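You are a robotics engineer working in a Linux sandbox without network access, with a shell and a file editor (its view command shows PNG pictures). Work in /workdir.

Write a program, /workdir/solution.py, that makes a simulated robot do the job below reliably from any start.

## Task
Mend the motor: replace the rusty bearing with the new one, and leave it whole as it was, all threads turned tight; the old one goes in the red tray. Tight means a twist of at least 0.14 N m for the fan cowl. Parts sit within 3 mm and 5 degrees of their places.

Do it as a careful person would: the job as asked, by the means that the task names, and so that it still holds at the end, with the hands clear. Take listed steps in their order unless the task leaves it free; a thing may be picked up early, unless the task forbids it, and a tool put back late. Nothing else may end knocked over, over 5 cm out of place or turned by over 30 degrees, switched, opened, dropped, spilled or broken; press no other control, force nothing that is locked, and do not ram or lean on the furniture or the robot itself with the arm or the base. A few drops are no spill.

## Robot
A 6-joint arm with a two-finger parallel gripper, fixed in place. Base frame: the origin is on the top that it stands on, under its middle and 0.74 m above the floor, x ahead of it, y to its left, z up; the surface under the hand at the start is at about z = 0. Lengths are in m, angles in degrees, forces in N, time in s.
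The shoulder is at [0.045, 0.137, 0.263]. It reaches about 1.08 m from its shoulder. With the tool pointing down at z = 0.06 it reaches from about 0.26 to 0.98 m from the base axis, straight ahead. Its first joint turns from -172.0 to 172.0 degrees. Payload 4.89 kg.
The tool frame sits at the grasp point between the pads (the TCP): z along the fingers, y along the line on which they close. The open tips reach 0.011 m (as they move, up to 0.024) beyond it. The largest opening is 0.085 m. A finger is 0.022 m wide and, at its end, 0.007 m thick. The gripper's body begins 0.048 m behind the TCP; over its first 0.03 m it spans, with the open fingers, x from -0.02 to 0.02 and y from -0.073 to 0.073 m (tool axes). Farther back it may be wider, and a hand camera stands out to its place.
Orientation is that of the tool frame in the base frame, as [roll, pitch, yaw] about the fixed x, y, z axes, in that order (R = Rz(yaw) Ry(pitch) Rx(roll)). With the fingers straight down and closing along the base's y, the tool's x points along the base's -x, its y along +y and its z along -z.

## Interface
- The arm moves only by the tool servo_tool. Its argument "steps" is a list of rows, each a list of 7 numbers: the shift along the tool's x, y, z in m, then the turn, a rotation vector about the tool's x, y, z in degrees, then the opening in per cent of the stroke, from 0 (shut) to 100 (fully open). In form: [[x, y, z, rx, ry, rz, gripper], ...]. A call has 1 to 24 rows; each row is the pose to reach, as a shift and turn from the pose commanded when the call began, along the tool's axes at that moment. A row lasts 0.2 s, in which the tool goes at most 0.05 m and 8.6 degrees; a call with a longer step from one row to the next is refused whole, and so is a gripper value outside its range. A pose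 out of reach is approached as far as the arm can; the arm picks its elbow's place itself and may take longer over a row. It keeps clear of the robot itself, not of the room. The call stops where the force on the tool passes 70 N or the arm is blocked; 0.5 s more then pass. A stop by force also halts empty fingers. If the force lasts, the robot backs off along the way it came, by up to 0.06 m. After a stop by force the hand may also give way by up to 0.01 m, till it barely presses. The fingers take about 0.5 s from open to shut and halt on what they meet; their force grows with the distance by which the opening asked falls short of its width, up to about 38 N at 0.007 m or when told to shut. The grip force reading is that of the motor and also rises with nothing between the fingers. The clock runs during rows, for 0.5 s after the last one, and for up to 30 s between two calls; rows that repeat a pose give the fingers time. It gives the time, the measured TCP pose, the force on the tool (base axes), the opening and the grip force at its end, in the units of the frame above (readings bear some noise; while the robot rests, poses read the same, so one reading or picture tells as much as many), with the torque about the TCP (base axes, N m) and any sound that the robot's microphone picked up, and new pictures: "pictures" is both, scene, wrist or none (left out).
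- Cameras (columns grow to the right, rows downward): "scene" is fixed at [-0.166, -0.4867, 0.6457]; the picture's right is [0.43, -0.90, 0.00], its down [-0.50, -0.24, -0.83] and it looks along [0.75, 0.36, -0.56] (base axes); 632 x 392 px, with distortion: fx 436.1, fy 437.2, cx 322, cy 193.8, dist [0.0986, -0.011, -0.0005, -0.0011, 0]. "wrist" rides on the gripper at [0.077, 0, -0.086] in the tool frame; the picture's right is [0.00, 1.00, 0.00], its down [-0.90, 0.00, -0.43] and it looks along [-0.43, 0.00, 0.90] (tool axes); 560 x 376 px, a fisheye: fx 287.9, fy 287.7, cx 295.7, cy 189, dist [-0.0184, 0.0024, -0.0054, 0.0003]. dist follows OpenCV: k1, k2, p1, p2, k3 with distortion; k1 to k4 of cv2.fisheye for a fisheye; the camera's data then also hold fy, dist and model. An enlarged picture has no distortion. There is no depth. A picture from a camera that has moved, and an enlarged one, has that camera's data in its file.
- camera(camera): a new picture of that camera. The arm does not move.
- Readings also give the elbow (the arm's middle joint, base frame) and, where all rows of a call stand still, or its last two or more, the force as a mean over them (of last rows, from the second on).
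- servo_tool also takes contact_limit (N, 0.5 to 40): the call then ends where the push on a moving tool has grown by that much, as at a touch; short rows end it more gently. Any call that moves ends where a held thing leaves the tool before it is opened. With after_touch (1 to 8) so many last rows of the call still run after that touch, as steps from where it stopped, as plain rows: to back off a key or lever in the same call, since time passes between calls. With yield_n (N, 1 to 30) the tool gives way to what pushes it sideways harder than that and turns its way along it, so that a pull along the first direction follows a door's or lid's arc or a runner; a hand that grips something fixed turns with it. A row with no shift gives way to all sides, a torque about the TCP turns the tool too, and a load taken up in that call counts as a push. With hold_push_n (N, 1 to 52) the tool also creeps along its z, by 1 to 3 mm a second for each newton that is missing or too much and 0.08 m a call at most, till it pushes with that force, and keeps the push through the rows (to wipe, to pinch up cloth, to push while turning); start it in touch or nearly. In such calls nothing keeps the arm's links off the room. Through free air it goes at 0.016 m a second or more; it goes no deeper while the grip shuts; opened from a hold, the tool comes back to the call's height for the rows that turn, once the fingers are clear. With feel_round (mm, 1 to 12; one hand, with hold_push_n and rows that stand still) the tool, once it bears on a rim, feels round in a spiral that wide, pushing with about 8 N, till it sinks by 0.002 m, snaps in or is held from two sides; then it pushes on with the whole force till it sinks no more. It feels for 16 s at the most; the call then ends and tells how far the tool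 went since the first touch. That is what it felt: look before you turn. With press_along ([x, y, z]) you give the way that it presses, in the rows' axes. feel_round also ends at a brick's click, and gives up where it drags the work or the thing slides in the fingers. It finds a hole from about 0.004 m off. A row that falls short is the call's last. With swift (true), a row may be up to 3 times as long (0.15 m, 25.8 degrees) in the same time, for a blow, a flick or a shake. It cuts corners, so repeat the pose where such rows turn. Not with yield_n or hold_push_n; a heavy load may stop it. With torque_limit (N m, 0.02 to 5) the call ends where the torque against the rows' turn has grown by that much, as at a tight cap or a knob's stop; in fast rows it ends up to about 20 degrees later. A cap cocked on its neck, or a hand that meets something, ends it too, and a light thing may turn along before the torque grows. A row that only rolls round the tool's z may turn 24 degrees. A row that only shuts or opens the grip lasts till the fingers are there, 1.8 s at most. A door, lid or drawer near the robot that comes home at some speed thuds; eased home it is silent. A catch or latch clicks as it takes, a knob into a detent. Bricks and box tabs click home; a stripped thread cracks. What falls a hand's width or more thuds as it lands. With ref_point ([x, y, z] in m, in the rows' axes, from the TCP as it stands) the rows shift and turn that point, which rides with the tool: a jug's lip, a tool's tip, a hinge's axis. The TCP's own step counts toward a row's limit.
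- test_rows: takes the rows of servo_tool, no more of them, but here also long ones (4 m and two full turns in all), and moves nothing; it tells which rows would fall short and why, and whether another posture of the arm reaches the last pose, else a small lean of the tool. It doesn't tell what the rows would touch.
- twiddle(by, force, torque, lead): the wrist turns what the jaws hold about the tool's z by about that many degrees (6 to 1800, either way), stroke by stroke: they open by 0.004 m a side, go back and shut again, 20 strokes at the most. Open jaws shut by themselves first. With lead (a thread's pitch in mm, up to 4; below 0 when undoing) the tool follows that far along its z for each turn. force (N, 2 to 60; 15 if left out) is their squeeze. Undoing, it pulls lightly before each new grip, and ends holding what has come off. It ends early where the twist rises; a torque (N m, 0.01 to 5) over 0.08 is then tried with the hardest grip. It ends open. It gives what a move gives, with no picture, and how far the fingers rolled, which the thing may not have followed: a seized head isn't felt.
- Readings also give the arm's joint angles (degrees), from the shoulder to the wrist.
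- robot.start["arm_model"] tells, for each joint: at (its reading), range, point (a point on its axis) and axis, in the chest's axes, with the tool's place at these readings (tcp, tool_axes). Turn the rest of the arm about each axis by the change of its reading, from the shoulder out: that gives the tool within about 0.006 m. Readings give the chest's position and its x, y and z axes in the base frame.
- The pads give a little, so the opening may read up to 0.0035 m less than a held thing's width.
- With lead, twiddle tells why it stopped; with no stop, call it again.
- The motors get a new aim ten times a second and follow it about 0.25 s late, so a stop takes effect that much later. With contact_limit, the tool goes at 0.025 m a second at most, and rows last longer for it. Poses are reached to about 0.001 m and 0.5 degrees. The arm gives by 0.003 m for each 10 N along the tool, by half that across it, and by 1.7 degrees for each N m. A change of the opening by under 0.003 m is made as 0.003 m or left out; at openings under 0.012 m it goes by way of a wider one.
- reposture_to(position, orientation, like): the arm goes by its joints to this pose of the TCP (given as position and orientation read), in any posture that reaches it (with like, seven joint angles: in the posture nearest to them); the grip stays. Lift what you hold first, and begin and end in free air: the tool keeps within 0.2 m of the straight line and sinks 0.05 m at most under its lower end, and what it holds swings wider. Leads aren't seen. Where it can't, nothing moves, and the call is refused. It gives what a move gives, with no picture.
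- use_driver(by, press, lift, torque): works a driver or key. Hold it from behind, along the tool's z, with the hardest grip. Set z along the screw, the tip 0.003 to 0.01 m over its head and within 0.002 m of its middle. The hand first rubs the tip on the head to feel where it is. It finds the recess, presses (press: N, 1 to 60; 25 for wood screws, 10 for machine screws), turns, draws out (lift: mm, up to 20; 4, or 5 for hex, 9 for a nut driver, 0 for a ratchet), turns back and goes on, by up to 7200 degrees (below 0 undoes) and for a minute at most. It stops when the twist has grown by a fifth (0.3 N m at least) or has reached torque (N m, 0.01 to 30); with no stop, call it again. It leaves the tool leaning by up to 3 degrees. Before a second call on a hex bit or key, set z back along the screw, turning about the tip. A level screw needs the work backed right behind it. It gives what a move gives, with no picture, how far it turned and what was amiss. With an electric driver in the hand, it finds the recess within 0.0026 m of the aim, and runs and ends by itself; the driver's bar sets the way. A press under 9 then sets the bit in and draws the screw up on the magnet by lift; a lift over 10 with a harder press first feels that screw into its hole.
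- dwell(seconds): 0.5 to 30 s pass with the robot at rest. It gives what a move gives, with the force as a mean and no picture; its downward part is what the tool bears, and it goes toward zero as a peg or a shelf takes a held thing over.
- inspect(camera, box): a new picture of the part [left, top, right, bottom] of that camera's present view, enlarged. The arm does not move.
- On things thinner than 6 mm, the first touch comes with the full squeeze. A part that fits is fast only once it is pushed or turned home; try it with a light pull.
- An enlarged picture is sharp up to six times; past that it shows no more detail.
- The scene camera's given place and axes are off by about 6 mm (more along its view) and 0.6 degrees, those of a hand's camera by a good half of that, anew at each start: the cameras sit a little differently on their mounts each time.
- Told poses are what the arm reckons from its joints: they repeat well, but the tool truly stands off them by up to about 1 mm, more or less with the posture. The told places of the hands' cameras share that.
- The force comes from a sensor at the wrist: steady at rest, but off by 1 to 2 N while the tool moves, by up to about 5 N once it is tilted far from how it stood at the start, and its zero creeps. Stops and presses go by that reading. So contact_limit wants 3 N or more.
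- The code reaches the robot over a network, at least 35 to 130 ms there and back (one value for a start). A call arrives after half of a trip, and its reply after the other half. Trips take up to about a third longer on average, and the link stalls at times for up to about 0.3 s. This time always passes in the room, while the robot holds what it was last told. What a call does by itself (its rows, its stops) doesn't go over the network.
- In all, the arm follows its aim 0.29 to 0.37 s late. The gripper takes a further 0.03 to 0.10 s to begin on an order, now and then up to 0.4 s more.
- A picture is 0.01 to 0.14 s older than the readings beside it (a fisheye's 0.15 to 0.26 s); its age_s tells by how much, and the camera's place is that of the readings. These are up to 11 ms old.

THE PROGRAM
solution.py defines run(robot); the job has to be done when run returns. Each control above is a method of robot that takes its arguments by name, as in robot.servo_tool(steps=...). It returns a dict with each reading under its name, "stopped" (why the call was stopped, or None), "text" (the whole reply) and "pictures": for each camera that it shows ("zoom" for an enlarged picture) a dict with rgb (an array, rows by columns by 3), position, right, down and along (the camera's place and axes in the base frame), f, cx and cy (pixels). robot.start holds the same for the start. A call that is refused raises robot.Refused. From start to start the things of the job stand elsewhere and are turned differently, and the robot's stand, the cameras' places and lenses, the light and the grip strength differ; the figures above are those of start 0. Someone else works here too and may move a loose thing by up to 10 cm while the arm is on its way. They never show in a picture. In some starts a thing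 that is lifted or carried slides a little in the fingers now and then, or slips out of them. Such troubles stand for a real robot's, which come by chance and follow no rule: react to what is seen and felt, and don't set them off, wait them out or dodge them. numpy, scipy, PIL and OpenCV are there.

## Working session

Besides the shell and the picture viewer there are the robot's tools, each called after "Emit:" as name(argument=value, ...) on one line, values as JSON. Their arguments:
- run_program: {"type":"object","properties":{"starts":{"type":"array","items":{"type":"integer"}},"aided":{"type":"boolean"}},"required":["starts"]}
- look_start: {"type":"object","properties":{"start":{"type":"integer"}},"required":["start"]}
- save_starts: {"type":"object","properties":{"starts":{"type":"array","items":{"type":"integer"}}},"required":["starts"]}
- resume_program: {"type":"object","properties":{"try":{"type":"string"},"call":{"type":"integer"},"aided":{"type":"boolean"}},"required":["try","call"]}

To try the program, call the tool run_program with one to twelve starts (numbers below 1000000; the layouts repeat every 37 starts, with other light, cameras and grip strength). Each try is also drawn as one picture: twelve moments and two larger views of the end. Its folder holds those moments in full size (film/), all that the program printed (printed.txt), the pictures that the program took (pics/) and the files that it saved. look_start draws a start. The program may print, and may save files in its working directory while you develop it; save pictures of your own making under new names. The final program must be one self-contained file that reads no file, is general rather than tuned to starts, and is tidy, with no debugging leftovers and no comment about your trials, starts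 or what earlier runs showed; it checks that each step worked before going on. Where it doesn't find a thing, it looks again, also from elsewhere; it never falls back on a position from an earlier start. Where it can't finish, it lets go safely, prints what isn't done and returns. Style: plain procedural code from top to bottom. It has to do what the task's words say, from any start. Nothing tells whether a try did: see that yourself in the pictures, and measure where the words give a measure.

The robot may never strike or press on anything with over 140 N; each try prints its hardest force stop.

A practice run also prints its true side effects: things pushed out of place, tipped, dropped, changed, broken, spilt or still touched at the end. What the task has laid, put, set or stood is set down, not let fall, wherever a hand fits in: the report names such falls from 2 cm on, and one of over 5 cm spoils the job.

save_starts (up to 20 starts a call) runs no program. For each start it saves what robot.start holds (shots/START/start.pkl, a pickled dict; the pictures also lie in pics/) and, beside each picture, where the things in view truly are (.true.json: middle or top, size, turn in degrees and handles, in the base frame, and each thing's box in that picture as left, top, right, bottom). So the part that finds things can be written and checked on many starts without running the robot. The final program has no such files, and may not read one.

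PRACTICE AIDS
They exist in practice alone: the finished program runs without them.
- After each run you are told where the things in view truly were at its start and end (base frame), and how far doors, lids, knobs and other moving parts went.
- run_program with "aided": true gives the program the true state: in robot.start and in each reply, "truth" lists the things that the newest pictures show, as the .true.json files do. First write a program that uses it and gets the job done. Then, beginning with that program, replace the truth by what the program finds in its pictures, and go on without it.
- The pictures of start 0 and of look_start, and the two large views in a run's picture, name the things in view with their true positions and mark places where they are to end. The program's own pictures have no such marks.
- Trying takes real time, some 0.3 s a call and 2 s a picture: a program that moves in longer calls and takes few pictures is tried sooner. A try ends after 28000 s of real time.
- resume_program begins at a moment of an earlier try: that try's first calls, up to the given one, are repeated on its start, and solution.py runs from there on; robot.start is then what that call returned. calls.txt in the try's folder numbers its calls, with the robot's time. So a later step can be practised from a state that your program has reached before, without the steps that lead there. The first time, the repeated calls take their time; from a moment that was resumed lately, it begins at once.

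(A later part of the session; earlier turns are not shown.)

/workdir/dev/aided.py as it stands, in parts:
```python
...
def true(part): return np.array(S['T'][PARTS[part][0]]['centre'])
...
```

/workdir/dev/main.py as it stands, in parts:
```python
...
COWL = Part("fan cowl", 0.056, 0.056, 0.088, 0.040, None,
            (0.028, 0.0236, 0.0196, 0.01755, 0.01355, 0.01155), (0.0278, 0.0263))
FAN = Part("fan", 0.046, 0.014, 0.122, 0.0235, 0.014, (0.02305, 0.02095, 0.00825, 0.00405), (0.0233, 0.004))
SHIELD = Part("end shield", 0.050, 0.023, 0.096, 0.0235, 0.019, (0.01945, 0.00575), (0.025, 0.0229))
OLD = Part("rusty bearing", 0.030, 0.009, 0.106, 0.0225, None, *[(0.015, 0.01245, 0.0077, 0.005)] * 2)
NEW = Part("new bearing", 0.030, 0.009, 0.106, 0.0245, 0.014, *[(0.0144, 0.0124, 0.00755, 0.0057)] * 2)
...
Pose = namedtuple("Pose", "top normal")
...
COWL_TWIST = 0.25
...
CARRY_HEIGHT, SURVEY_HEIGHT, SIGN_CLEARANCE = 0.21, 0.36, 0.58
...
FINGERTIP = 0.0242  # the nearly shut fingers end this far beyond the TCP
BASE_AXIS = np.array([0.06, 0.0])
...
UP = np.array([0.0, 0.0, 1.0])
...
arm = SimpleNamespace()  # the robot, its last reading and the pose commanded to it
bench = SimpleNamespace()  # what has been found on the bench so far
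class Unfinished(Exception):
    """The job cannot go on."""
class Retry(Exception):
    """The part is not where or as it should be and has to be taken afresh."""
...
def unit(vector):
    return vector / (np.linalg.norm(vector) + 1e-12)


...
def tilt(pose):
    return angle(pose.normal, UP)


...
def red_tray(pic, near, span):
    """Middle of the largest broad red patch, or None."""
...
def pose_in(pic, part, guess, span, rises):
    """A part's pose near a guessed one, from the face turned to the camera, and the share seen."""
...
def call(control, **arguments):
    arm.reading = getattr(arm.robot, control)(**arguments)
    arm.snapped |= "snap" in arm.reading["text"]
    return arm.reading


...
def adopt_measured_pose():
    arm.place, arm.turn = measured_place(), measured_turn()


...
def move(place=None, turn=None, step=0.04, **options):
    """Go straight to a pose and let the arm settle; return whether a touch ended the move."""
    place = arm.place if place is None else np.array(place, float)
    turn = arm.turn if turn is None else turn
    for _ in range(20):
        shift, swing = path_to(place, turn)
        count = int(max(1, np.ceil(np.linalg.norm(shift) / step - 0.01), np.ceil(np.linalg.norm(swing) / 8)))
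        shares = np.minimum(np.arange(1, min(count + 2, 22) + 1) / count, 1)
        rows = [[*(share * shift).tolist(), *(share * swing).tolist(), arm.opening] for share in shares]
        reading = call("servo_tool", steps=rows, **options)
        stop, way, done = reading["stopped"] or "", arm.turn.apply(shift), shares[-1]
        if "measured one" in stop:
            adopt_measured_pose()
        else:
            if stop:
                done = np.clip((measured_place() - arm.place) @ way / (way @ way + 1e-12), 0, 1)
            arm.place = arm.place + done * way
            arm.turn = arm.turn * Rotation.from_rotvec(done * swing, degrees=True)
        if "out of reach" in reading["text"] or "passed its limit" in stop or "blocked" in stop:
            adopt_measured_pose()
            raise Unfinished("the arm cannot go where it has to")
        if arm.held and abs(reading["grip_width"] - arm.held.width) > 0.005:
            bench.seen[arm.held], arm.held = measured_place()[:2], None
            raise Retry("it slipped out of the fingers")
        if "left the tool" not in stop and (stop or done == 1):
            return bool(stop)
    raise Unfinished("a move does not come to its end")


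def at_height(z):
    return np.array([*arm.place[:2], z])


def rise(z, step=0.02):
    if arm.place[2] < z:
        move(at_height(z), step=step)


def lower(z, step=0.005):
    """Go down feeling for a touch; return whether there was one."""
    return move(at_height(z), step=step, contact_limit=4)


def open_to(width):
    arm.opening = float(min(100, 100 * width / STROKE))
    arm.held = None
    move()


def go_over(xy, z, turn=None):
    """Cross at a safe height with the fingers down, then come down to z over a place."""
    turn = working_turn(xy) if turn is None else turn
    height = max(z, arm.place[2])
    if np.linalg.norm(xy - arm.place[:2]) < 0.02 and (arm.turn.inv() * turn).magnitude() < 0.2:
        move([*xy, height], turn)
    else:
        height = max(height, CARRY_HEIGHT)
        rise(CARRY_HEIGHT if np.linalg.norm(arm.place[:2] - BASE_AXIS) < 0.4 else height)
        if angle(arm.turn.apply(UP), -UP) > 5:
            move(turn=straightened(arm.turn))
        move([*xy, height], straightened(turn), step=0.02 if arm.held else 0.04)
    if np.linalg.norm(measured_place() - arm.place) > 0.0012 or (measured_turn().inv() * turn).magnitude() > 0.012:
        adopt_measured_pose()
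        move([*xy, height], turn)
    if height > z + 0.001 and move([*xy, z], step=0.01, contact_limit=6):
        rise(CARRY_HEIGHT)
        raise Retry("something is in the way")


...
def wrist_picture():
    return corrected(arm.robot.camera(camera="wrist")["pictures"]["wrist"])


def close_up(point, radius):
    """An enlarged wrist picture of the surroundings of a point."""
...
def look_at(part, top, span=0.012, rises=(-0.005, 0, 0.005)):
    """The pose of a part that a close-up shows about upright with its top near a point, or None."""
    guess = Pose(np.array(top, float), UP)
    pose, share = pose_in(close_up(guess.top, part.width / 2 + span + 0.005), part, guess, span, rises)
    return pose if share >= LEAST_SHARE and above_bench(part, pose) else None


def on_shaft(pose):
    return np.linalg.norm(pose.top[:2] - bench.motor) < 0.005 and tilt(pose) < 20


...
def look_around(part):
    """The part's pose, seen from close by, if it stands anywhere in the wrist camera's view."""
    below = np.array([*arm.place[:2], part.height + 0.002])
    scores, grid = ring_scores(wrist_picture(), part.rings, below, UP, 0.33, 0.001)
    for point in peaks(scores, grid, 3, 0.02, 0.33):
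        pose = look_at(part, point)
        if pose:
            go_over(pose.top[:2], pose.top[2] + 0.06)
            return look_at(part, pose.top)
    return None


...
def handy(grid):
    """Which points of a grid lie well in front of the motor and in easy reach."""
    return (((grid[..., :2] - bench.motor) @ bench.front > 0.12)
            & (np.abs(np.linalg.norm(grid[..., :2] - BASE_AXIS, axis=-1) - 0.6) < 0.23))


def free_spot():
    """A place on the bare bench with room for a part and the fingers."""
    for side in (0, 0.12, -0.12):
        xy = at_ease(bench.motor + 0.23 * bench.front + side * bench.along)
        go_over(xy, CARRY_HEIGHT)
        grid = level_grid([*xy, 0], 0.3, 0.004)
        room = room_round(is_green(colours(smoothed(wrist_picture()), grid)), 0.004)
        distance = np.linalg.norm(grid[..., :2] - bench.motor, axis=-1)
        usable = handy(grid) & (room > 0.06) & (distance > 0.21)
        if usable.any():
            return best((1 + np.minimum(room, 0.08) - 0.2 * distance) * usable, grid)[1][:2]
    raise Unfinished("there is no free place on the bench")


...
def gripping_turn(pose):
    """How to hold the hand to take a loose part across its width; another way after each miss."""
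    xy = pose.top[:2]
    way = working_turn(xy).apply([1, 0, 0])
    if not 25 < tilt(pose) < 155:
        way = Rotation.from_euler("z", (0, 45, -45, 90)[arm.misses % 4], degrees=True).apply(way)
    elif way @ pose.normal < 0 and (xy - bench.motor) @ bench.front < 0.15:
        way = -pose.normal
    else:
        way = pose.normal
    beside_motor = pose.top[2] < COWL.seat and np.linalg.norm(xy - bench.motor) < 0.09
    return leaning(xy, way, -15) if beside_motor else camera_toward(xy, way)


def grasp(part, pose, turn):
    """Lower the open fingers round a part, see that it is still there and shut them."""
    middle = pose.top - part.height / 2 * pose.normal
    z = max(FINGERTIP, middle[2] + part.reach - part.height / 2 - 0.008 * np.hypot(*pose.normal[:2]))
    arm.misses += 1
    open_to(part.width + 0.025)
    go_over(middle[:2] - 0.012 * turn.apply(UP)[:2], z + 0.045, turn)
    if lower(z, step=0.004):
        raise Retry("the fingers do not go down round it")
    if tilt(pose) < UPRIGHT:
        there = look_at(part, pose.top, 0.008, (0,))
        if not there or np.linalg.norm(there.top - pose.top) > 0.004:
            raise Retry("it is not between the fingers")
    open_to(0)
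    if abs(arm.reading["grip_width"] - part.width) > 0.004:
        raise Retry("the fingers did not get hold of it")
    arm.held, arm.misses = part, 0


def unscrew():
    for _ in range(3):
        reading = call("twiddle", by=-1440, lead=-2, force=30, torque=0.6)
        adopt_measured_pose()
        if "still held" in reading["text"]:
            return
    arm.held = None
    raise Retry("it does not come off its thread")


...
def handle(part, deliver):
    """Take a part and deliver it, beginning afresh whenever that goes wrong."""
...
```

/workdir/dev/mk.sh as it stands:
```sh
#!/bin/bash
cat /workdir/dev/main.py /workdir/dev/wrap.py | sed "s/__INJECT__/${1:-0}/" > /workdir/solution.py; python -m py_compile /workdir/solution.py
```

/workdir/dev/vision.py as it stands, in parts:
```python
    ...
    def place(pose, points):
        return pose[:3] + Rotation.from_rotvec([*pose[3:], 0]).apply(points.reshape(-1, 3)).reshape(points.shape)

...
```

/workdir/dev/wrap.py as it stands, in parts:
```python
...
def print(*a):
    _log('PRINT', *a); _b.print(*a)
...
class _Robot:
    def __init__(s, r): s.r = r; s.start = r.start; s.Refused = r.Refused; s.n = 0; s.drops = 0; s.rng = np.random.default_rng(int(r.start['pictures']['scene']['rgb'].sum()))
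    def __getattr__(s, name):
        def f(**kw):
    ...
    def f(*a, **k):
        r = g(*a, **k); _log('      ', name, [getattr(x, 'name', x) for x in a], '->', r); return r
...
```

View /workdir/start0/pics/000_scene.png

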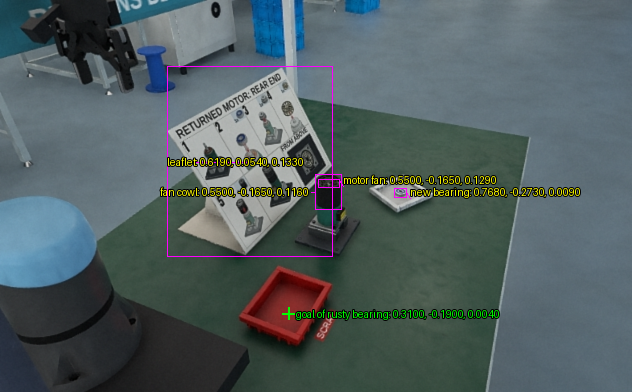

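```bash
cd /workdir; for f in runs/01[4-9]_start*/log.txt; do grep -B1 "face end shield" $f | awk -v f=$f '/inspect/{n=$1; w=$2} /face/ && /OK/{for(i=1;i<=NF;i++) if($i=="share") s=$(i+1); if(s<0.8) print f, n, w, $0}'; done | cut -c1-200; tail -25 runs/019_start6/log.txt | cut -c1-420
```

```text
runs/015_start0/log.txt 75 grasp>look_at>close_up       face end shield [ 0.5495 -0.1646  0.1187] share 0.76 tilt 0.2 OK
runs/015_start18/log.txt 76 grasp>look_at>close_up       face end shield [ 0.3439 -0.4342  0.1189] share 0.76 tilt 0.3 OK
runs/015_start18/log.txt 184 look_in_hand>look_at>close_up       face end shield [ 0.3421 -0.4356  0.1834] share 0.7 tilt 0.3 OK
runs/016_start38/log.txt 205 look_in_hand>look_at>close_up       face end shield [ 0.549  -0.2165  0.1833] share 0.79 tilt 0.4 OK
runs/016_start45/log.txt 119 look_around>look_at>close_up       face end shield [ 0.6257 -0.413   0.0482] share 0.72 tilt 16.0 OK
runs/016_start45/log.txt 122 take>look_at>close_up       face end shield [ 0.6327 -0.4152  0.0339] share 0.7 tilt 0.8 OK
runs/016_start45/log.txt 135 look_around>look_at>close_up       face end shield [ 0.6326 -0.4134  0.0449] share 0.67 tilt 14.5 OK
runs/016_start45/log.txt 138 take>look_at>close_up       face end shield [ 0.6338 -0.415   0.033 ] share 0.72 tilt 0.7 OK
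runs/016_start45/log.txt 151 look_around>look_at>close_up       face end shield [ 0.6335 -0.4133  0.0439] share 0.65 tilt 14.0 OK
runs/016_start45/log.txt 154 take>look_at>close_up       face end shield [ 0.6336 -0.4147  0.0323] share 0.69 tilt 1.0 OK
runs/017_start74/log.txt 92 grasp>look_at>close_up       face end shield [ 0.5502 -0.1648  0.1188] share 0.78 tilt 0.7 OK
runs/017_start77/log.txt 109 grasp>look_at>close_up       face end shield [ 0.4504 -0.2148  0.1192] share 0.75 tilt 0.3 OK
runs/017_start86/log.txt 97 grasp>look_at>close_up       face end shield [ 0.5505 -0.1151  0.1184] share 0.79 tilt 1.4 OK
runs/018_start0/log.txt 267 look_at>look_at>close_up       face end shield [ 0.5497 -0.1644  0.1188] share 0.75 tilt 0.1 OK
runs/019_start10/log.txt 441 look_at>look_at>close_up       face end shield [ 0.6006 -0.1638  0.1183] share 0.75 tilt 1.9 OK
runs/019_start10/log.txt 456 look_at>look_at>close_up       face end shield [ 0.6806 -0.3582  0.0389] share 0.58 tilt 14.2 OK
runs/019_start10/log.txt 459 look_at>look_at>close_up       face end shield [ 0.677  -0.3619  0.0323] share 0.75 tilt 4.2 OK
runs/019_start10/log.txt 471 look_at>look_at>close_up       face end shield [ 0.676  -0.3589  0.0369] share 0.56 tilt 12.5 OK
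runs/019_start10/log.txt 474 look_at>look_at>close_up       face end shield [ 0.6763 -0.3621  0.0319] share 0.71 tilt 4.1 OK
runs/019_start10/log.txt 490 look_at>look_at>close_up       face end shield [ 0.6762 -0.3588  0.0366] share 0.57 tilt 13.0 OK
runs/019_start10/log.txt 493 look_at>look_at>close_up       face end shield [ 0.6763 -0.3614  0.0304] share 0.72 tilt 3.0 OK
runs/019_start10/log.txt 506 look_at>look_at>close_up       face end shield [ 0.6763 -0.3597  0.0405] share 0.67 tilt 14.8 OK
runs/019_start10/log.txt 509 look_at>look_at>close_up       face end shield [ 0.6764 -0.3621  0.0324] share 0.74 tilt 4.2 OK
runs/019_start10/log.txt 523 look_at>look_at>close_up       face end shield [ 0.676  -0.3588  0.0376] share 0.63 tilt 14.1 OK
runs/019_start10/log.txt 526 look_at>look_at>close_up       face end shield [ 0.6766 -0.3614  0.0311] share 0.74 tilt 3.5 OK
runs/019_start10/log.txt 538 look_at>look_at>close_up       face end shield [ 0.6761 -0.3598  0.0406] share 0.68 tilt 15.4 OK
runs/019_start10/log.txt 541 look_at>look_at>close_up       face end shield [ 0.6765 -0.3622  0.0331] share 0.74 tilt 4.5 OK
runs/019_start10/log.txt 557 look_at>look_at>close_up       face end shield [ 0.6763 -0.3587  0.0369] share 0.61 tilt 14.2 OK
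runs/019_start10/log.txt 560 look_at>look_at>close_up       face end shield [ 0.6765 -0.3614  0.0311] share 0.7 tilt 3.2 OK
runs/019_start12/log.txt 246 look_at>look_at>close_up       face end shield [ 0.5494 -0.1154  0.1803] share 0.73 tilt 2.0 OK
runs/019_start2/log.txt 277 look_at>look_at>close_up       face end shield [ 0.4816 -0.3785  0.0424] share 0.68 tilt 13.9 OK
runs/019_start2/log.txt 280 look_at>look_at>close_up       face end shield [ 0.4753 -0.3782  0.0309] share 0.67 tilt 2.5 OK
runs/019_start2/log.txt 285 look_at>look_at>close_up       face end shield [ 0.4749 -0.3713  0.0301] share 0.6 tilt 4.3 OK
runs/019_start2/log.txt 292 look_at>look_at>close_up       face end shield [ 0.4747 -0.3773  0.0408] share 0.63 tilt 14.2 OK
runs/019_start2/log.txt 295 look_at>look_at>close_up       face end shield [ 0.4739 -0.3785  0.0311] share 0.66 tilt 2.2 OK
runs/019_start2/log.txt 310 look_at>look_at>close_up       face end shield [ 0.4746 -0.3761  0.0375] share 0.63 tilt 12.5 OK
runs/019_start2/log.txt 313 look_at>look_at>close_up       face end shield [ 0.4741 -0.3786  0.0309] share 0.67 tilt 2.6 OK
runs/019_start2/log.txt 325 look_at>look_at>close_up       face end shield [ 0.4745 -0.3769  0.0389] share 0.65 tilt 13.0 OK
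runs/019_start2/log.txt 328 look_at>look_at>close_up       face end shield [ 0.4738 -0.3787  0.0314] share 0.69 tilt 2.1 OK
runs/019_start2/log.txt 342 look_at>look_at>close_up       face end shield [ 0.4744 -0.3776  0.0411] share 0.62 tilt 14.1 OK
runs/019_start2/log.txt 345 look_at>look_at>close_up       face end shield [ 0.4739 -0.379   0.0322] share 0.68 tilt 3.5 OK
runs/019_start2/log.txt 350 look_at>look_at>close_up       face end shield [ 0.4749 -0.3723  0.0312] share 0.62 tilt 3.9 OK
153 take>grasp>lower t=368.1 p=[0.1023, -0.2785, 0.0501] o=[-179.9, 0.0, -94.6] F=[0.9, -0.2, 1.1] Mz=0.03 w=0.0548 j6=164.8 stopped in row 8: the force on the tool changed by as much as was asked; the commanded pose now lies on the row's line, as far alo
PRINT rusty bearing: the fingers do not go down round it
154 relax t=369.4 p=[0.1023, -0.2784, 0.0501] o=[-179.8, 0.0, -94.6] F=[0.2, -0.3, 0.7] Mz=0.01 w=0.0552 j6=164.7 
155 relax>open_to t=370.9 p=[0.1023, -0.2784, 0.0501] o=[-179.8, 0.0, -94.6] F=[0.4, -0.1, 0.3] Mz=0.01 w=0.0701 j6=164.7 
156 relax>rise t=375.2 p=[0.1026, -0.2781, 0.2095] o=[-179.8, 0.0, -94.6] F=[0.3, -0.1, -0.6] Mz=0.0 w=0.0701 j6=164.7 
157 take>open_to t=376.7 p=[0.1026, -0.2781, 0.2095] o=[-179.8, 0.0, -94.6] F=[0.2, -0.5, -0.2] Mz=0.0 w=0.0852 j6=164.7 
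158 search_bench>viewpoints>go_over t=381.8 p=[0.109, -0.3204, 0.2095] o=[-179.8, -0.1, 78.0] F=[0.3, -0.1, 0.0] Mz=0.01 w=0.0852 j6=-3.6 
159 search_bench>viewpoints>go_over t=386.7 p=[0.114, -0.3559, 0.2102] o=[179.7, -0.1, -133.3] F=[0.1, 0.0, 0.0] Mz=0.01 w=0.0852 j6=-149.7 
160 search_bench>look_around>wrist_picture camera
161 look_at>look_at>close_up inspect
      face rusty bearing [ 0.1017 -0.2793  0.0122] share 0.78 tilt 1.4 OK
162 search_bench>look_around>go_over t=388.5 p=[0.1021, -0.2793, 0.21] o=[179.9, -0.1, -139.8] F=[0.4, -0.4, 0.0] Mz=0.01 w=0.0852 j6=-149.8 
163 search_bench>look_around>go_over t=395.1 p=[0.1017, -0.2792, 0.0723] o=[179.9, -0.1, -139.8] F=[0.3, -0.3, 0.3] Mz=0.02 w=0.0848 j6=-149.9 
164 look_at>look_at>close_up inspect
      face rusty bearing [ 0.1023 -0.2786  0.0125] share 0.78 tilt 0.7 OK
165 take>grasp>open_to t=396.7 p=[0.1017, -0.2792, 0.0723] o=[179.9, -0.1, -139.8] F=[0.3, 0.0, 0.4] Mz=0.02 w=0.0548 j6=-149.9 
166 grasp>go_over>rise t=399.2 p=[0.1018, -0.2792, 0.21] o=[179.9, -0.1, -139.8] F=[0.7, -0.4, -0.7] Mz=0.01 w=0.0552 j6=-149.9 
167 take>grasp>go_over t=401.5 p=[0.1018, -0.2792, 0.2098] o=[180.0, -0.1, 175.3] F=[0.3, -0.8, -0.6] Mz=0.0 w=0.0552 j6=-105.0 
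168 take>grasp>go_over t=408.2 p=[0.1021, -0.2784, 0.0709] o=[180.0, -0.1, 175.3] F=[0.7, -0.8, -0.2] Mz=0.03 w=0.0548 j6=-105.0 
169 take>grasp>lower t=409.7 p=[0.102, -0.2786, 0.0617] o=[180.0, -0.1, 175.3] F=[0.3, 0.0, 0.4] Mz=0.03 w=0.0548 j6=-105.0 out of reach, approached as far as the arm can: row 4 (row 4: the arm would meet the robot's body; short by 0.006 m and 0.0 degree
170 let_go_safely>relax t=411.0 p=[0.102, -0.2786, 0.0618] o=[180.0, -0.1, 175.3] F=[0.5, -0.1, 0.1] Mz=0.04 w=0.0548 j6=-105.0 
171 let_go_safely>relax>open_to t=412.5 p=[0.102, -0.2796, 0.0616] o=[179.9, -0.1, 175.4] F=[0.4, -4.0, -1.1] Mz=0.03 w=0.0691 j6=-105.0 
172 let_go_safely>relax>rise t=416.6 p=[0.102, -0.2785, 0.2097] o=[180.0, -0.1, 175.3] F=[0.5, -0.5, -0.6] Mz=-0.01 w=0.0701 j6=-105.1 
PRINT Stopped: the arm cannot go where it has to. Not done: scrap the rusty bearing, refit the new bearing, refit the end shield, refit the fan, refit the fan cowl
motor [ 0.3432 -0.4347] err [-0.0025  0.0006 -0.0028]
```

```bash
cd /workdir; cat dev/pk.py; cat dev/t10.py | head -60; sed -n 50,110p runs/019_start11/log.txt | cut -c1-330
```

```text
import sys, pickle, glob, numpy as np
from PIL import Image, ImageDraw
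out, cols, size, *files = sys.argv[1:]
cols=int(cols); size=int(size)
ims=[]
for f in files:
    im=Image.fromarray(pickle.load(open(f,'rb'))['rgb']); k=size/max(im.size); ims.append(im.resize((int(im.size[0]*k),int(im.size[1]*k)),Image.LANCZOS))
W=max(i.size[0] for i in ims); H=max(i.size[1] for i in ims)
o=Image.new('RGB',(W*cols,H*((len(ims)+cols-1)//cols)))
for k,(m,f) in enumerate(zip(ims,files)):
    o.paste(m,((k%cols)*W,(k//cols)*H)); ImageDraw.Draw(o).text(((k%cols)*W+3,(k//cols)*H+3),'/'.join(f.split('/')[-2:]).replace('.pkl',''),fill=(255,255,0))
o.save(out)
import sys,pickle,re,numpy as np,cv2
sys.path.insert(0,'/workdir/dev'); import main; from main import *
from PIL import Image
np.set_printoptions(suppress=True,precision=3,linewidth=200)
def load(f):
    p=pickle.load(open(f,'rb')); p['position']=p['position']+Rotation.from_euler('xyz',p['ori'],degrees=True).apply(p['err']); return p
for s in (74,75,77,82,83,86):
    d=f'runs/017_start{s}'; L=open(d+'/log.txt').read()
    ns=[int(x) for x in re.findall(r'^(\d+) wrist_picture',L,re.M)]
    bench.motor=np.array(eval(','.join(re.search(r'motor \[(.*?)\]',L)[1].split())))
    pics=[load(f'{d}/{n:03d}.pkl') for n in ns]
    tray=[t for p in pics for t in (p['truth'] or []) if t['name']=='red tray'][0]['top'][:2]
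    bench.along=unit(bench.motor-tray); bench.front=np.array([bench.along[1],-bench.along[0]])
    bench.at_first=[smoothed(p) for p in pics[:3]]
    main.survey=lambda: [smoothed(p) for p in pics[-3:]]
    T={t['name']:t for p in pics[-3:] for t in (p['truth'] or []) if 'centre' in t}
    C=np.array(changed_places()); print(s,len(C))
    used=set()
    for k,t in T.items():
        e=np.linalg.norm(C[:,:2]-t['centre'][:2],axis=1); print('   ',k,t['centre'],t['tilt'],'nearest',e.argmin(),e.min().round(3))
    print('    rel',np.c_[(C[:,:2]-bench.motor)@bench.along,(C[:,:2]-bench.motor)@bench.front].round(2).tolist())
    import time; t=time.time(); spot,way=turning_place(); print('    turning',(spot-bench.motor)@bench.along,(spot-bench.motor)@bench.front,way@bench.along,way@bench.front,round(time.time()-t,1))
37 look_at>look_at>close_up inspect
      face fan cowl [ 0.5505 -0.2847  0.1438] share 0.85 tilt 0.9 OK
38 take>grasp>open_to t=87.2 p=[0.5493, -0.2843, 0.1279] o=[180.0, -0.1, 96.0] F=[0.5, -0.7, 1.1] Mz=0.0 w=0.0561 j6=40.1 
39 take>unscrew t=140.3 p=[0.5495, -0.2846, 0.1363] o=[-180.0, 0.4, -74.6] F=[-0.2, 0.0, -0.2] Mz=-0.01 w=0.0561 j6=-149.3 fingers rolled: -730.0 | strokes: 5 | stopped: it has come off its thread and is still held
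      true fan cowl [0.55, -0.285, 0.124] tilt 0
PRINT INJECT fan cowl take>rise
42 take>rise t=145.6 p=[0.5492, -0.2841, 0.179] o=[-180.0, 0.4, -74.6] F=[0.0, -0.7, -0.4] Mz=-0.01 w=0.0 j6=-149.3 
      true fan cowl [0.55, -0.285, 0.119] tilt 0
PRINT fan cowl: it slipped out of the fingers
43 relax t=147.0 p=[0.5492, -0.2841, 0.179] o=[-180.0, 0.4, -74.6] F=[0.4, -0.4, -0.2] Mz=0.0 w=0.0 j6=-149.3 
44 relax>open_to t=148.5 p=[0.5492, -0.2841, 0.179] o=[-180.0, 0.4, -74.6] F=[0.3, -0.1, -0.3] Mz=-0.01 w=0.0147 j6=-149.3 
45 relax>rise t=150.4 p=[0.5492, -0.2843, 0.2103] o=[-180.0, 0.4, -74.6] F=[0.5, -0.6, 0.3] Mz=-0.01 w=0.0147 j6=-149.3 
46 take>open_to t=152.1 p=[0.5492, -0.2843, 0.2101] o=[-180.0, 0.4, -74.6] F=[0.5, -0.1, 0.1] Mz=-0.02 w=0.0849 j6=-149.3 
47 take>look_on_motor>go_over t=157.2 p=[0.5494, -0.2848, 0.2102] o=[-180.0, 0.1, 111.7] F=[0.2, -0.3, 0.0] Mz=0.01 w=0.0849 j6=24.4 
48 take>look_on_motor>go_over t=158.7 p=[0.5496, -0.2849, 0.2103] o=[-180.0, 0.1, 96.0] F=[-0.2, 0.3, 0.5] Mz=0.01 w=0.0849 j6=40.2 
49 take>look_on_motor>go_over t=160.1 p=[0.5494, -0.2848, 0.2041] o=[-180.0, 0.1, 96.0] F=[0.4, -0.4, 0.7] Mz=0.01 w=0.0849 j6=40.1 
50 look_at>look_at>close_up inspect
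      face fan cowl [ 0.5493 -0.2846  0.1465] share 0.88 tilt 1.2 OK
51 take>grasp>open_to t=161.6 p=[0.5494, -0.2848, 0.2041] o=[-180.0, 0.1, 96.0] F=[0.7, -0.3, 0.7] Mz=0.01 w=0.0807 j6=40.1 
52 take>grasp>go_over t=162.9 p=[0.5494, -0.2848, 0.2041] o=[-180.0, 0.1, 96.0] F=[0.2, -0.4, 0.6] Mz=0.01 w=0.0807 j6=40.1 
53 take>grasp>go_over t=165.1 p=[0.5497, -0.285, 0.1758] o=[-180.0, 0.1, 96.0] F=[0.9, -0.3, 0.0] Mz=0.01 w=0.0807 j6=40.1 
54 take>grasp>lower t=168.6 p=[0.5494, -0.285, 0.1305] o=[-180.0, 0.1, 96.0] F=[0.4, -0.2, 0.5] Mz=0.01 w=0.0807 j6=40.1 
55 look_at>look_at>close_up inspect
      face fan cowl [ 0.5503 -0.2847  0.1469] share 0.86 tilt 0.9 OK
56 take>grasp>open_to t=170.2 p=[0.5494, -0.285, 0.1308] o=[-180.0, 0.1, 96.0] F=[0.2, -0.5, 1.1] Mz=0.0 w=0.0561 j6=40.1 
57 take>unscrew t=183.2 p=[0.5502, -0.2853, 0.1312] o=[-179.8, 0.4, 104.3] F=[0.8, -0.2, 0.6] Mz=0.0 w=0.0696 j6=32.0 fingers rolled: -6.0 | strokes: 2 | stopped: the twist at the wrist rose to the torque asked for
58 take>unscrew t=195.9 p=[0.5495, -0.2856, 0.1316] o=[-179.8, 0.7, 113.2] F=[0.3, -0.3, 0.5] Mz=-0.01 w=0.0696 j6=23.1 fingers rolled: -6.0 | strokes: 2 | stopped: the twist at the wrist rose to the torque asked for
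59 take>unscrew t=208.7 p=[0.5501, -0.2856, 0.1323] o=[-179.8, 1.1, 122.7] F=[0.8, -0.3, 0.6] Mz=-0.01 w=0.0696 j6=13.5 fingers rolled: -6.0 | strokes: 2 | stopped: the twist at the wrist rose to the torque asked for
PRINT fan cowl: it does not come off its thread
60 relax t=210.2 p=[0.5502, -0.2856, 0.1326] o=[-179.9, 1.1, 122.8] F=[0.2, -0.4, 0.9] Mz=0.0 w=0.0561 j6=13.5 
61 relax>open_to t=211.7 p=[0.5502, -0.2856, 0.1326] o=[-179.9, 1.1, 122.4] F=[0.4, -0.5, 0.3] Mz=0.0 w=0.0717 j6=13.8 
62 relax>rise t=214.4 p=[0.5497, -0.2854, 0.2099] o=[-179.9, 1.1, 122.4] F=[0.9, -0.5, 0.0] Mz=-0.01 w=0.0717 j6=13.8 
63 take>open_to t=215.9 p=[0.5497, -0.2854, 0.2099] o=[-179.9, 1.1, 122.4] F=[0.6, -0.7, -0.3] Mz=-0.01 w=0.0852 j6=13.8 
64 take>look_on_motor>go_over t=217.8 p=[0.5491, -0.2847, 0.2102] o=[179.9, 0.1, 95.8] F=[0.5, -0.1, -0.1] Mz=0.0 w=0.0852 j6=40.3 
65 take>look_on_motor>go_over t=219.2 p=[0.5493, -0.2848, 0.204] o=[179.9, 0.1, 95.8] F=[0.5, -0.2, 0.1] Mz=0.01 w=0.0852 j6=40.3 
66 look_at>look_at>close_up inspect
      face fan cowl [ 0.5495 -0.2846  0.1464] share 0.89 tilt 1.3 OK
67 take>grasp>open_to t=220.7 p=[0.5493, -0.2848, 0.204] o=[179.9, 0.1, 95.8] F=[0.8, -0.2, 0.5] Mz=0.01 w=0.0813 j6=40.3 
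68 take>grasp>go_over t=222.0 p=[0.5493, -0.2848, 0.204] o=[179.9, 0.1, 95.8] F=[0.7, -0.2, 1.2] Mz=0.01 w=0.0813 j6=40.3 
69 take>grasp>go_over t=224.2 p=[0.5488, -0.2844, 0.1756] o=[179.9, 0.1, 95.8] F=[0.7, -0.3, 0.9] Mz=0.01 w=0.0813 j6=40.3 
70 take>grasp>lower t=227.8 p=[0.5491, -0.2845, 0.1301] o=[179.9, 0.1, 95.8] F=[0.4, -0.6, 0.9] Mz=0.02 w=0.0813 j6=40.3 
71 look_at>look_at>close_up inspect
      face fan cowl [ 0.5503 -0.2846  0.1466] share 0.88 tilt 0.8 OK
72 take>grasp>open_to t=229.6 p=[0.5494, -0.2846, 0.1305] o=[179.9, 0.0, 95.8] F=[0.3, 0.0, 1.6] Mz=0.01 w=0.0561 j6=40.3 
73 take>unscrew t=242.2 p=[0.5491, -0.2851, 0.1309] o=[-179.9, 0.2, 103.8] F=[0.4, -0.1, 0.6] Mz=0.0 w=0.0696 j6=32.3 fingers rolled: -6.0 | strokes: 2 | stopped: the twist at the wrist rose to the torque asked for
74 take>unscrew t=254.9 p=[0.5495, -0.286, 0.1313] o=[-179.8, 0.5, 111.1] F=[0.5, -0.8, 1.0] Mz=0.0 w=0.0696 j6=25.1 fingers rolled: -1.0 | strokes: 2 | stopped: the twist at the wrist rose to the torque asked for
75 take>unscrew t=267.9 p=[0.5501, -0.2858, 0.1322] o=[-179.9, 0.8, 121.3] F=[0.4, -0.4, 0.3] Mz=0.01 w=0.0696 j6=14.9 fingers rolled: -6.0 | strokes: 2 | stopped: the twist at the wrist rose to the torque asked for
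PRINT fan cowl: it does not come off its thread
76 relax t=269.5 p=[0.5502, -0.2858, 0.1325] o=[-179.9, 0.8, 121.3] F=[0.4, -0.5, 0.5] Mz=0.0 w=0.0555 j6=14.9 
77 relax>open_to t=271.0 p=[0.5502, -0.2858, 0.1324] o=[-179.9, 0.8, 121.3] F=[0.2, -0.9, 0.1] Mz=0.0 w=0.0708 j6=14.9 
78 relax>rise t=273.7 p=[0.55, -0.2856, 0.2102] o=[-179.9, 0.8, 121.3] F=[0.8, -0.2, -0.1] Mz=-0.01 w=0.0708 j6=14.9 
79 take>open_to t=275.2 p=[0.55, -0.2856, 0.2101] o=[-179.9, 0.8, 121.3] F=[1.1, -0.4, 0.2] Mz=-0.01 w=0.0852 j6=14.9 
80 take>look_on_motor>go_over t=277.1 p=[0.5498, -0.2845, 0.2099] o=[-179.9, -0.2, 95.7] F=[1.4, -0.7, 0.0] Mz=-0.01 w=0.0852 j6=40.5 
81 take>look_on_motor>go_over t=278.5 p=[0.5498, -0.2844, 0.2039] o=[-179.9, -0.2, 95.7] F=[0.8, 0.2, 1.3] Mz=0.02 w=0.0852 j6=40.5 
82 look_at>look_at>close_up inspect
      face fan cowl [ 0.5497 -0.285   0.1465] share 0.9 tilt 1.2 OK
83 take>grasp>open_to t=280.0 p=[0.5498, -0.2844, 0.204] o=[-179.9, -0.2, 95.7] F=[0.5, -0.2, 1.1] Mz=0.02 w=0.0813 j6=40.5 
84 take>grasp>go_over t=281.3 p=[0.5498, -0.2844, 0.204] o=[-179.9, -0.2, 95.7] F=[0.5, 0.0, 1.3] Mz=0.02 w=0.0813 j6=40.5 
85 take>grasp>go_over t=283.6 p=[0.5493, -0.2839, 0.1753] o=[-179.9, -0.2, 95.7] F=[0.2, 0.3, 0.8] Mz=0.02 w=0.0813 j6=40.5 
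86 take>grasp>lower t=287.1 p=[0.5494, -0.284, 0.1306] o=[-179.9, -0.2, 95.7] F=[0.1, -0.6, 0.8] Mz=0.01 w=0.0813 j6=40.5 
87 look_at>look_at>close_up inspect
```

```bash
cd /workdir; cat > dev/t11.py <<'E'
import sys,pickle,re,glob,numpy as np,cv2
sys.path.insert(0,'/workdir/dev'); import main; from main import *
np.set_printoptions(suppress=True,precision=4,linewidth=200)
def load(f):
    p=pickle.load(open(f,'rb')); p['position']=p['position']+Rotation.from_euler('xyz',p['ori'],degrees=True).apply(p['err']); return p
rows=[]
for d in sorted(glob.glob('runs/01[6-9]_start*')):
    L=open(d+'/log.txt').read()
    for m in re.finditer(r'^(\d+) \S+ inspect\n(?:      true.*\n)*      face end shield \[(.*?)\] share (\S+) tilt (\S+) OK',L,re.M):
        top=np.array([float(x) for x in m[2].split()])
        if top[2]>0.06: continue
        pic=load(f'{d}/{int(m[1]):03d}.pkl')
        T=[t for t in pic['truth'] or [] if 'shield' in t['name']]
        g=Pose(top-SHIELD.height*UP,-UP)
        pose,sh=pose_in(pic,SHIELD,g,0.012,np.arange(-0.02,0.006,0.005))
        print(d[5:],m[1],top,m[3],m[4],'flipped',round(sh,2),pose.top,round(tilt(pose)),'true tilt',T and T[0]['tilt'],flush=True)
E
python dev/t11.py > /tmp/t11.txt; awk '$NF>90' /tmp/t11.txt | cut -c1-160; echo; awk '$NF<=90{for(i=1;i<=NF;i++) if($i=="flipped") print $(i-2), $(i+1)}' /tmp/t11.txt | sort -k2 -n | tail -12; wc -l /tmp/t11.txt
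```

```text
016_start45 119 [ 0.6257 -0.413   0.0482] 0.72 16.0 flipped 1.0 [ 0.632  -0.4012 -0.0004] 179 true tilt 180
016_start45 122 [ 0.6327 -0.4152  0.0339] 0.7 0.8 flipped 0.48 [ 0.6315 -0.4011 -0.0018] 175 true tilt 180
016_start45 135 [ 0.6326 -0.4134  0.0449] 0.67 14.5 flipped 1.0 [ 0.6317 -0.4013  0.0006] 180 true tilt 180
016_start45 138 [ 0.6338 -0.415   0.033 ] 0.72 0.7 flipped 0.47 [ 0.631  -0.4016 -0.0021] 176 true tilt 180
016_start45 151 [ 0.6335 -0.4133  0.0439] 0.65 14.0 flipped 1.0 [ 0.6318 -0.4014  0.0002] 180 true tilt 180
016_start45 154 [ 0.6336 -0.4147  0.0323] 0.69 1.0 flipped 0.51 [ 0.6309 -0.4008 -0.0029] 176 true tilt 180
019_start10 456 [ 0.6806 -0.3582  0.0389] 0.58 14.2 flipped 1.0 [ 0.6747 -0.3476  0.0007] 180 true tilt []
019_start10 459 [ 0.677  -0.3619  0.0323] 0.75 4.2 flipped 0.62 [ 0.6752 -0.3469  0.0003] 172 true tilt []
019_start10 471 [ 0.676  -0.3589  0.0369] 0.56 12.5 flipped 1.0 [ 0.6749 -0.3475 -0.0001] 180 true tilt []
019_start10 474 [ 0.6763 -0.3621  0.0319] 0.71 4.1 flipped 1.0 [ 0.6751 -0.3482  0.    ] 180 true tilt []
019_start10 490 [ 0.6762 -0.3588  0.0366] 0.57 13.0 flipped 1.0 [ 0.6751 -0.3475  0.0002] 180 true tilt []
019_start10 493 [ 0.6763 -0.3614  0.0304] 0.72 3.0 flipped 1.0 [ 0.6752 -0.348   0.    ] 180 true tilt []
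019_start10 506 [ 0.6763 -0.3597  0.0405] 0.67 14.8 flipped 1.0 [ 0.6751 -0.3476  0.0005] 180 true tilt []
019_start10 509 [ 0.6764 -0.3621  0.0324] 0.74 4.2 flipped 0.6 [ 0.6759 -0.3475  0.0009] 173 true tilt []
019_start10 523 [ 0.676  -0.3588  0.0376] 0.63 14.1 flipped 1.0 [ 0.6748 -0.3474  0.0003] 180 true tilt []
019_start10 526 [ 0.6766 -0.3614  0.0311] 0.74 3.5 flipped 1.0 [ 0.6754 -0.3479  0.    ] 180 true tilt []
019_start10 538 [ 0.6761 -0.3598  0.0406] 0.68 15.4 flipped 1.0 [ 0.675  -0.3474  0.0002] 180 true tilt []
019_start10 541 [ 0.6765 -0.3622  0.0331] 0.74 4.5 flipped 0.59 [ 0.6755 -0.3467  0.0005] 172 true tilt []
019_start10 557 [ 0.6763 -0.3587  0.0369] 0.61 14.2 flipped 1.0 [ 0.6752 -0.3473  0.0003] 180 true tilt []
019_start10 560 [ 0.6765 -0.3614  0.0311] 0.7 3.2 flipped 1.0 [ 0.6752 -0.3479  0.0003] 180 true tilt []
019_start2 277 [ 0.4816 -0.3785  0.0424] 0.68 13.9 flipped 1.0 [ 0.4738 -0.3657  0.0005] 180 true tilt []
019_start2 280 [ 0.4753 -0.3782  0.0309] 0.67 2.5 flipped 0.97 [ 0.4732 -0.3658  0.0004] 180 true tilt []
019_start2 285 [ 0.4749 -0.3713  0.0301] 0.6 4.3 flipped 0.96 [ 0.4723 -0.3656  0.0003] 180 true tilt []
019_start2 292 [ 0.4747 -0.3773  0.0408] 0.63 14.2 flipped 1.0 [ 0.4737 -0.3659  0.0004] 180 true tilt []
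019_start2 295 [ 0.4739 -0.3785  0.0311] 0.66 2.2 flipped 0.98 [ 0.473  -0.3661  0.0006] 180 true tilt []
019_start2 310 [ 0.4746 -0.3761  0.0375] 0.63 12.5 flipped 1.0 [ 0.4739 -0.3658  0.0008] 180 true tilt []
019_start2 313 [ 0.4741 -0.3786  0.0309] 0.67 2.6 flipped 0.99 [ 0.4732 -0.3661  0.0005] 180 true tilt []
019_start2 325 [ 0.4745 -0.3769  0.0389] 0.65 13.0 flipped 1.0 [ 0.4738 -0.3662  0.0006] 179 true tilt []
019_start2 328 [ 0.4738 -0.3787  0.0314] 0.69 2.1 flipped 0.98 [ 0.473  -0.3661  0.0004] 180 true tilt []
019_start2 342 [ 0.4744 -0.3776  0.0411] 0.62 14.1 flipped 1.0 [ 0.4736 -0.3663  0.0006] 180 true tilt 180
019_start2 345 [ 0.4739 -0.379   0.0322] 0.68 3.5 flipped 0.99 [ 0.473  -0.3661  0.0005] 179 true tilt 180
019_start2 350 [ 0.4749 -0.3723  0.0312] 0.62 3.9 flipped 0.68 [ 0.4716 -0.3658 -0.0012] 178 true tilt 180

0.99 0.6
0.97 0.61
0.98 0.61
0.99 0.61
0.9 0.62
0.97 0.62
0.97 0.62
0.97 0.63
0.98 0.64
1.0 0.64
1.0 0.65
0.99 0.71
122 /tmp/t11.txt
```

```bash
cd /workdir; sed -n 54,58p runs/019_start11/calls.txt | cut -c1-200; cat > solution.py <<'E'
import numpy as np
def show(tag, r):
    t=[(x['centre'],x['tilt']) for x in r.get('truth') or [] if 'cowl' in x['name']]
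    print(tag, r['position'], r['orientation'], r['wrist_force'], r['moment'], r['grip_width'], r['stopped'], t)
def run(robot):
    show('start', robot.start)
    for k in range(8):
        r=robot.servo_tool(steps=[[0,0,-0.001,0,0,0,0]]*2); show('pull', r)
        if r['wrist_force'][2]<-12: break
    r=robot.servo_tool(steps=[[0,0,0.001*(k+1),0,0,0,0]]*2); show('back', r)
    for s in (-1,-1,-1,1,1,1,1,1,1):
        r=robot.servo_tool(steps=[[0,0,0,0,0,s*3,0]]*2); show(f'turn{s}', r)
    r=robot.twiddle(by=180,lead=2,force=30,torque=0.2); show('fwd',r); print(r['text'][-200:])
    r=robot.twiddle(by=-1440,lead=-2,force=30,torque=0.6); show('undo',r); print(r['text'][-200:])
E
```

```text
54 168.6 s servo_tool
55 168.7 s inspect
56 170.2 s servo_tool
57 183.2 s twiddle
58 195.9 s twiddle
```

Emit:
resume_program(try="019_start11", call=56, aided=true)

```text
start 11: the program ran to its end; ended at 218 s after 20 calls; force stops 0; side effects: rm cowl is still touched; picture: runs/020_start11/film.png
truly, at the start (base frame, m): new bearing middle [0.396, -0.328, 0.009], turned -166.0 degrees; motor fan middle [0.55, -0.285, 0.129], turned -180.0 degrees; fan cowl middle [0.55, -0.285, 0.116], turned -180.0 degrees; red tray top [0.79, -0.26, 0.004], turned -180.0 degrees; white spares tray middle [0.396, -0.328, 0.007], turned -166.0 degrees; leaflet middle [0.577, -0.519, 0.133], turned 179.0 degrees
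truly, at the end (base frame, m): new bearing middle [0.396, -0.328, 0.009], turned -166.0 degrees; motor fan middle [0.55, -0.285, 0.129], turned -180.0 degrees; fan cowl middle [0.55, -0.285, 0.124], turned -165.0 degrees; red tray top [0.79, -0.26, 0.004], turned -180.0 degrees; white spares tray middle [0.396, -0.328, 0.007], turned -166.0 degrees; leaflet middle [0.577, -0.519, 0.133], turned 179.0 degrees; red tray middle [0.79, -0.26, 0.015], turned -180.0 degrees
l [0.5495, -0.2851, 0.1352] [-180.0, 0.1, 96.0] [0.5, -0.3, 0.2] [0.05, 0.07, 0.0] 0.0561 None [([0.55, -0.285, 0.124], 0)]
pull [0.5496, -0.285, 0.1361] [-180.0, 0.1, 96.0] [0.8, -0.2, -0.3] [0.05, 0.11, 0.0] 0.0561 None [([0.55, -0.285, 0.125], 0)]
pull [0.5495, -0.285, 0.1376] [-180.0, 0.1, 96.0] [0.5, -0.5, -0.9] [0.08, 0.07, 0.0] 0.0561 None [([0.55, -0.285, 0.126], 0)]
pull [0.5496, -0.2851, 0.1386] [-180.0, 0.1, 96.0] [0.6, 0.2, -0.6] [-0.02, 0.08, -0.01] 0.0561 None [([0.55, -0.285, 0.127], 0)]
back [0.5495, -0.2851, 0.1308] [-179.9, 0.1, 96.0] [-1.9, -0.7, -0.5] [-0.01, 0.04, 0.01] 0.0561 None [([0.55, -0.285, 0.119], 0)]
turn-1 [0.5495, -0.2853, 0.1308] [180.0, 0.1, 98.4] [0.5, -0.9, 0.6] [0.09, 0.14, -1.32] 0.0561 None [([0.55, -0.285, 0.119], 0)]
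turn-1 [0.5495, -0.2852, 0.1308] [-179.9, 0.1, 101.9] [0.7, -0.2, 0.6] [0.0, -0.01, -1.39] 0.0561 None [([0.55, -0.285, 0.119], 0)]
turn-1 [0.5499, -0.286, 0.131] [-179.9, 0.1, 105.5] [1.3, -5.2, 0.0] [0.12, 0.1, -1.01] 0.0561 None [([0.55, -0.285, 0.119], 0)]
turn1 [0.5499, -0.286, 0.131] [-179.8, 0.1, 104.7] [0.2, -4.8, 0.3] [0.06, 0.08, 0.04] 0.0561 None [([0.55, -0.285, 0.119], 0)]
turn1 [0.5499, -0.286, 0.1309] [-179.8, 0.1, 101.7] [-0.4, -4.9, 0.0] [0.07, 0.02, 0.04] 0.0561 None [([0.55, -0.285, 0.119], 0)]
turn1 [0.5498, -0.286, 0.1309] [-179.7, 0.2, 98.7] [-0.3, -5.4, 0.2] [0.14, 0.02, 0.03] 0.0561 None [([0.55, -0.285, 0.119], 0)]
turn1 [0.5497, -0.286, 0.1309] [-179.8, 0.1, 95.8] [0.3, -5.4, -0.1] [0.06, 0.25, 0.04] 0.0561 None [([0.55, -0.285, 0.119], 0)]
turn1 [0.5496, -0.286, 0.1309] [-179.8, 0.2, 92.5] [0.6, -4.7, 0.0] [-0.05, 0.26, 0.03] 0.0561 None [([0.55, -0.285, 0.119], 0)]
turn1 [0.5495, -0.286, 0.1309] [-179.7, 0.2, 89.7] [0.0, -4.9, 0.3] [0.07, 0.07, 0.04] 0.0561 None [([0.55, -0.285, 0.119], 0)]
fwd [0.5495, -0.2846, 0.1301] [-179.8, 0.2, 89.6] [0.7, -0.2, -0.3] [0.03, 0.09, 0.0] 0.0696 None [([0.55, -0.285, 0.118], 0)]
.0, 111.1, 135.3, 90.3, 46.7]
elbow: [0.191, -0.1158, 0.6511]
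chest position: [-0.0001, -0.0002, 0.263]
chest axes: [[1.0, 0.0, 0.0], [0.0, 1.0, 0.0], [0.0, 0.0, 1.0]]
fingers rolled: 180.0
strokes: 3
undo [0.5491, -0.2846, 0.136] [179.7, -0.3, -70.6] [0.8, -0.3, 0.0] [0.06, 0.1, -0.02] 0.0555 it has come off its thread and is still held [([0.55, -0.285, 0.124], 1)]
.6529]
chest position: [-0.0001, -0.0002, 0.263]
chest axes: [[1.0, 0.0, 0.0], [0.0, 1.0, 0.0], [0.0, 0.0, 1.0]]
fingers rolled: -200.0
strokes: 2
stopped: it has come off its thread and is still held
```

```bash
cd /workdir; cp dev/main.py dev/main_v2.py; python - <<'E'
s=open('dev/main.py').read()
def rep(a,b):
    global s
    assert s.count(a)==1,(s.count(a),a); s=s.replace(a,b)
rep('''        if "out of reach" in reading["text"] or "passed its limit" in stop or "blocked" in stop:
            adopt_measured_pose()
            raise Unfinished("the arm cannot go where it has to")
''','''        if "passed its limit" in stop or "blocked" in stop:
            adopt_measured_pose()
            raise Unfinished("the arm has run into something")
        if "out of reach" in reading["text"]:
            adopt_measured_pose()
            raise Retry("the arm does not reach that way")
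''')
rep('''    height = max(z, arm.place[2])
    if np.linalg.norm(xy - arm.place[:2]) < 0.02 and (arm.turn.inv() * turn).magnitude() < 0.2:
        move([*xy, height], turn)
    else:
        height = max(height, CARRY_HEIGHT)
        rise(CARRY_HEIGHT if np.linalg.norm(arm.place[:2] - BASE_AXIS) < 0.4 else height)
''','''    if np.linalg.norm(xy - arm.place[:2]) < 0.02 and (arm.turn.inv() * turn).magnitude() < 0.2:
        height = max(z, arm.place[2])
        move([*xy, height], turn)
    else:
        height = max(z, CARRY_HEIGHT)
        rise(CARRY_HEIGHT)
''')
rep('''        if pose:
            go_over(pose.top[:2], pose.top[2] + 0.06)
            return look_at(part, pose.top)
    return None
''','''        if pose and part is SHIELD:  # its hollow side can pass for its top
            turned = Pose(pose.top - part.height * UP, -UP)
            turned, share = pose_in(close_up(pose.top, 0.045), part, turned, 0.012, np.arange(-4, 2) * 0.005)
            if share > 0.85:
                return turned
        if pose:
            go_over(pose.top[:2], pose.top[2] + 0.06)
            return look_at(part, pose.top)
    return None
''')
rep('''    """Which points of a grid lie well in front of the motor and in easy reach."""
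    return (((grid[..., :2] - bench.motor) @ bench.front > 0.12)
''','''    """Which points of a grid lie well in front of the motor and in easy reach."""
    offsets = grid[..., :2] - bench.motor
    return ((offsets @ bench.front > 0.12) & (np.linalg.norm(offsets, axis=-1) > 0.21)
''')
rep('''        usable = handy(grid) & (room > 0.06) & (distance > 0.21)
''','''        usable = handy(grid) & (room > 0.06)
''')
rep('''    elif way @ pose.normal < 0 and (xy - bench.motor) @ bench.front < 0.15:
        way = -pose.normal
    else:
        way = pose.normal
''','''    else:
        camera = xy + 0.08 * unit(pose.normal[:2]) - bench.motor
        crowded = np.linalg.norm(camera) < 0.08 or camera @ bench.front < -0.02
        way = -pose.normal if crowded and way @ pose.normal < 0 else pose.normal
''')
rep('''def grasp(part, pose, turn):
''','''def drag_clear(middle):
    """Drag a part, by shut fingertips on its top, away from what the open ones have come down on."""
    unloaded = np.array(arm.reading["moment"])
    move(arm.place - 0.003 * UP, step=0.0015)
    x, y, _ = arm.reading["moment"] - unloaded
    way = np.array([y, -x])
    rise(CARRY_HEIGHT)
    tray = red_tray(wrist_picture(), middle[:2], 0.15)
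    if tray is not None and np.linalg.norm(tray - middle[:2]) < 0.06:
        way = tray - middle[:2]
    open_to(0)
    go_over(middle[:2] - FINGERTIP * arm.turn.apply(UP)[:2], 2 * middle[2] + FINGERTIP + 0.02, arm.turn)
    if lower(FINGERTIP + 0.002, step=0.003):
        move(arm.place - 0.002 * UP, step=0.001)
        move(arm.place + [*(0.03 * unit(way)), 0], step=0.004)
    rise(arm.place[2] + 0.01, step=0.005)


def grasp(part, pose, turn):
''')
rep('''    if lower(z, step=0.004):
        raise Retry("the fingers do not go down round it")
''','''    if lower(z, step=0.004) and arm.place[2] > z + 0.003:
        if not on_shaft(pose):
            drag_clear(middle)
        raise Retry("the fingers do not go down round it")
''')
rep('''        if "still held" in reading["text"]:
            return
''','''        if "still held" in reading["text"]:
            return
        if "rose" in reading["text"]:  # it rests against the start of its thread
            call("twiddle", by=180, lead=2, force=30, torque=COWL_TWIST)
''')
open('dev/main.py','w').write(s)
E
cat > dev/exp4.py <<'E'


def run(robot):
    vars(arm).update(robot=robot, reading=robot.start, opening=100.0, held=None, snapped=False, misses=0,
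                     camera_error=np.array(__ERR__))
    adopt_measured_pose()
    bench.motor = np.array(__MOTOR__); bench.tray = np.array(__TRAY__)
    bench.along = unit(bench.motor - bench.tray); bench.front = np.array([bench.along[1], -bench.along[0]])
    bench.seen = dict.fromkeys((COWL, FAN, SHIELD, OLD, NEW), arm.place[:2])
    move(at_height(0.21), pictures='wrist')
    robot.start = dict(arm.reading)
    handle(__PART__, __DO__)
E
cat > dev/mk4.sh <<'E'
#!/bin/bash
# mk4.sh run part do
cd /workdir
python - "$@" <<'P'
import sys,re,pickle,glob
r,part,do=sys.argv[1:4]
L=open(f'runs/{r}/log.txt').read()
m=re.search(r'motor \[(.*?)\] err \[(.*?)\]',L); f=lambda x:'['+','.join(x.split())+']'
tray=[t for p in sorted(glob.glob(f'runs/{r}/*.pkl'))[:12] for t in (pickle.load(open(p,'rb'))['truth'] or []) if t['name']=='red tray'][0]['top'][:2]
s=open('dev/main.py').read()+open('dev/exp4.py').read()+open('dev/wrap.py').read()
for a,b in dict(ERR=f(m[2]),MOTOR=f(m[1]),TRAY=str(tray),PART=part,DO=do,INJECT='0').items(): s=s.replace(f'__{a}__',b)
s=s.replace("int(r.start['pictures']['scene']['rgb'].sum())","1")
open('solution.py','w').write(s)
P
E
chmod +x dev/mk4.sh; dev/mk4.sh 019_start6 OLD scrap; grep -n -A6 "INJECT rusty" runs/019_start7/log.txt | cut -c1-200
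```

```text
200:PRINT INJECT rusty bearing find_tray>viewpoints>go_over
201-143 find_tray>viewpoints>go_over t=331.4 p=[0.1724, -0.7289, 0.2098] o=[-179.6, 0.2, 8.4] F=[0.0, 0.1, 0.0] Mz=0.0 w=0.0 j6=79.9 
202-      true rusty bearing [0.16, -0.682, 0.004] tilt 0
203-PRINT rusty bearing: it slipped out of the fingers
204-144 relax t=332.7 p=[0.1724, -0.7289, 0.2098] o=[-179.6, 0.2, 8.4] F=[-0.2, 0.3, 0.1] Mz=0.0 w=0.0 j6=79.9 
205-145 relax>open_to t=334.2 p=[0.1725, -0.7289, 0.2098] o=[-179.6, 0.2, 8.4] F=[-0.1, 0.1, 0.1] Mz=0.0 w=0.0149 j6=79.9 
206-146 relax>rise t=335.5 p=[0.1725, -0.7289, 0.2098] o=[-179.6, 0.2, 8.4] F=[-0.2, 0.3, 0.0] Mz=0.0 w=0.0149 j6=79.9 
```

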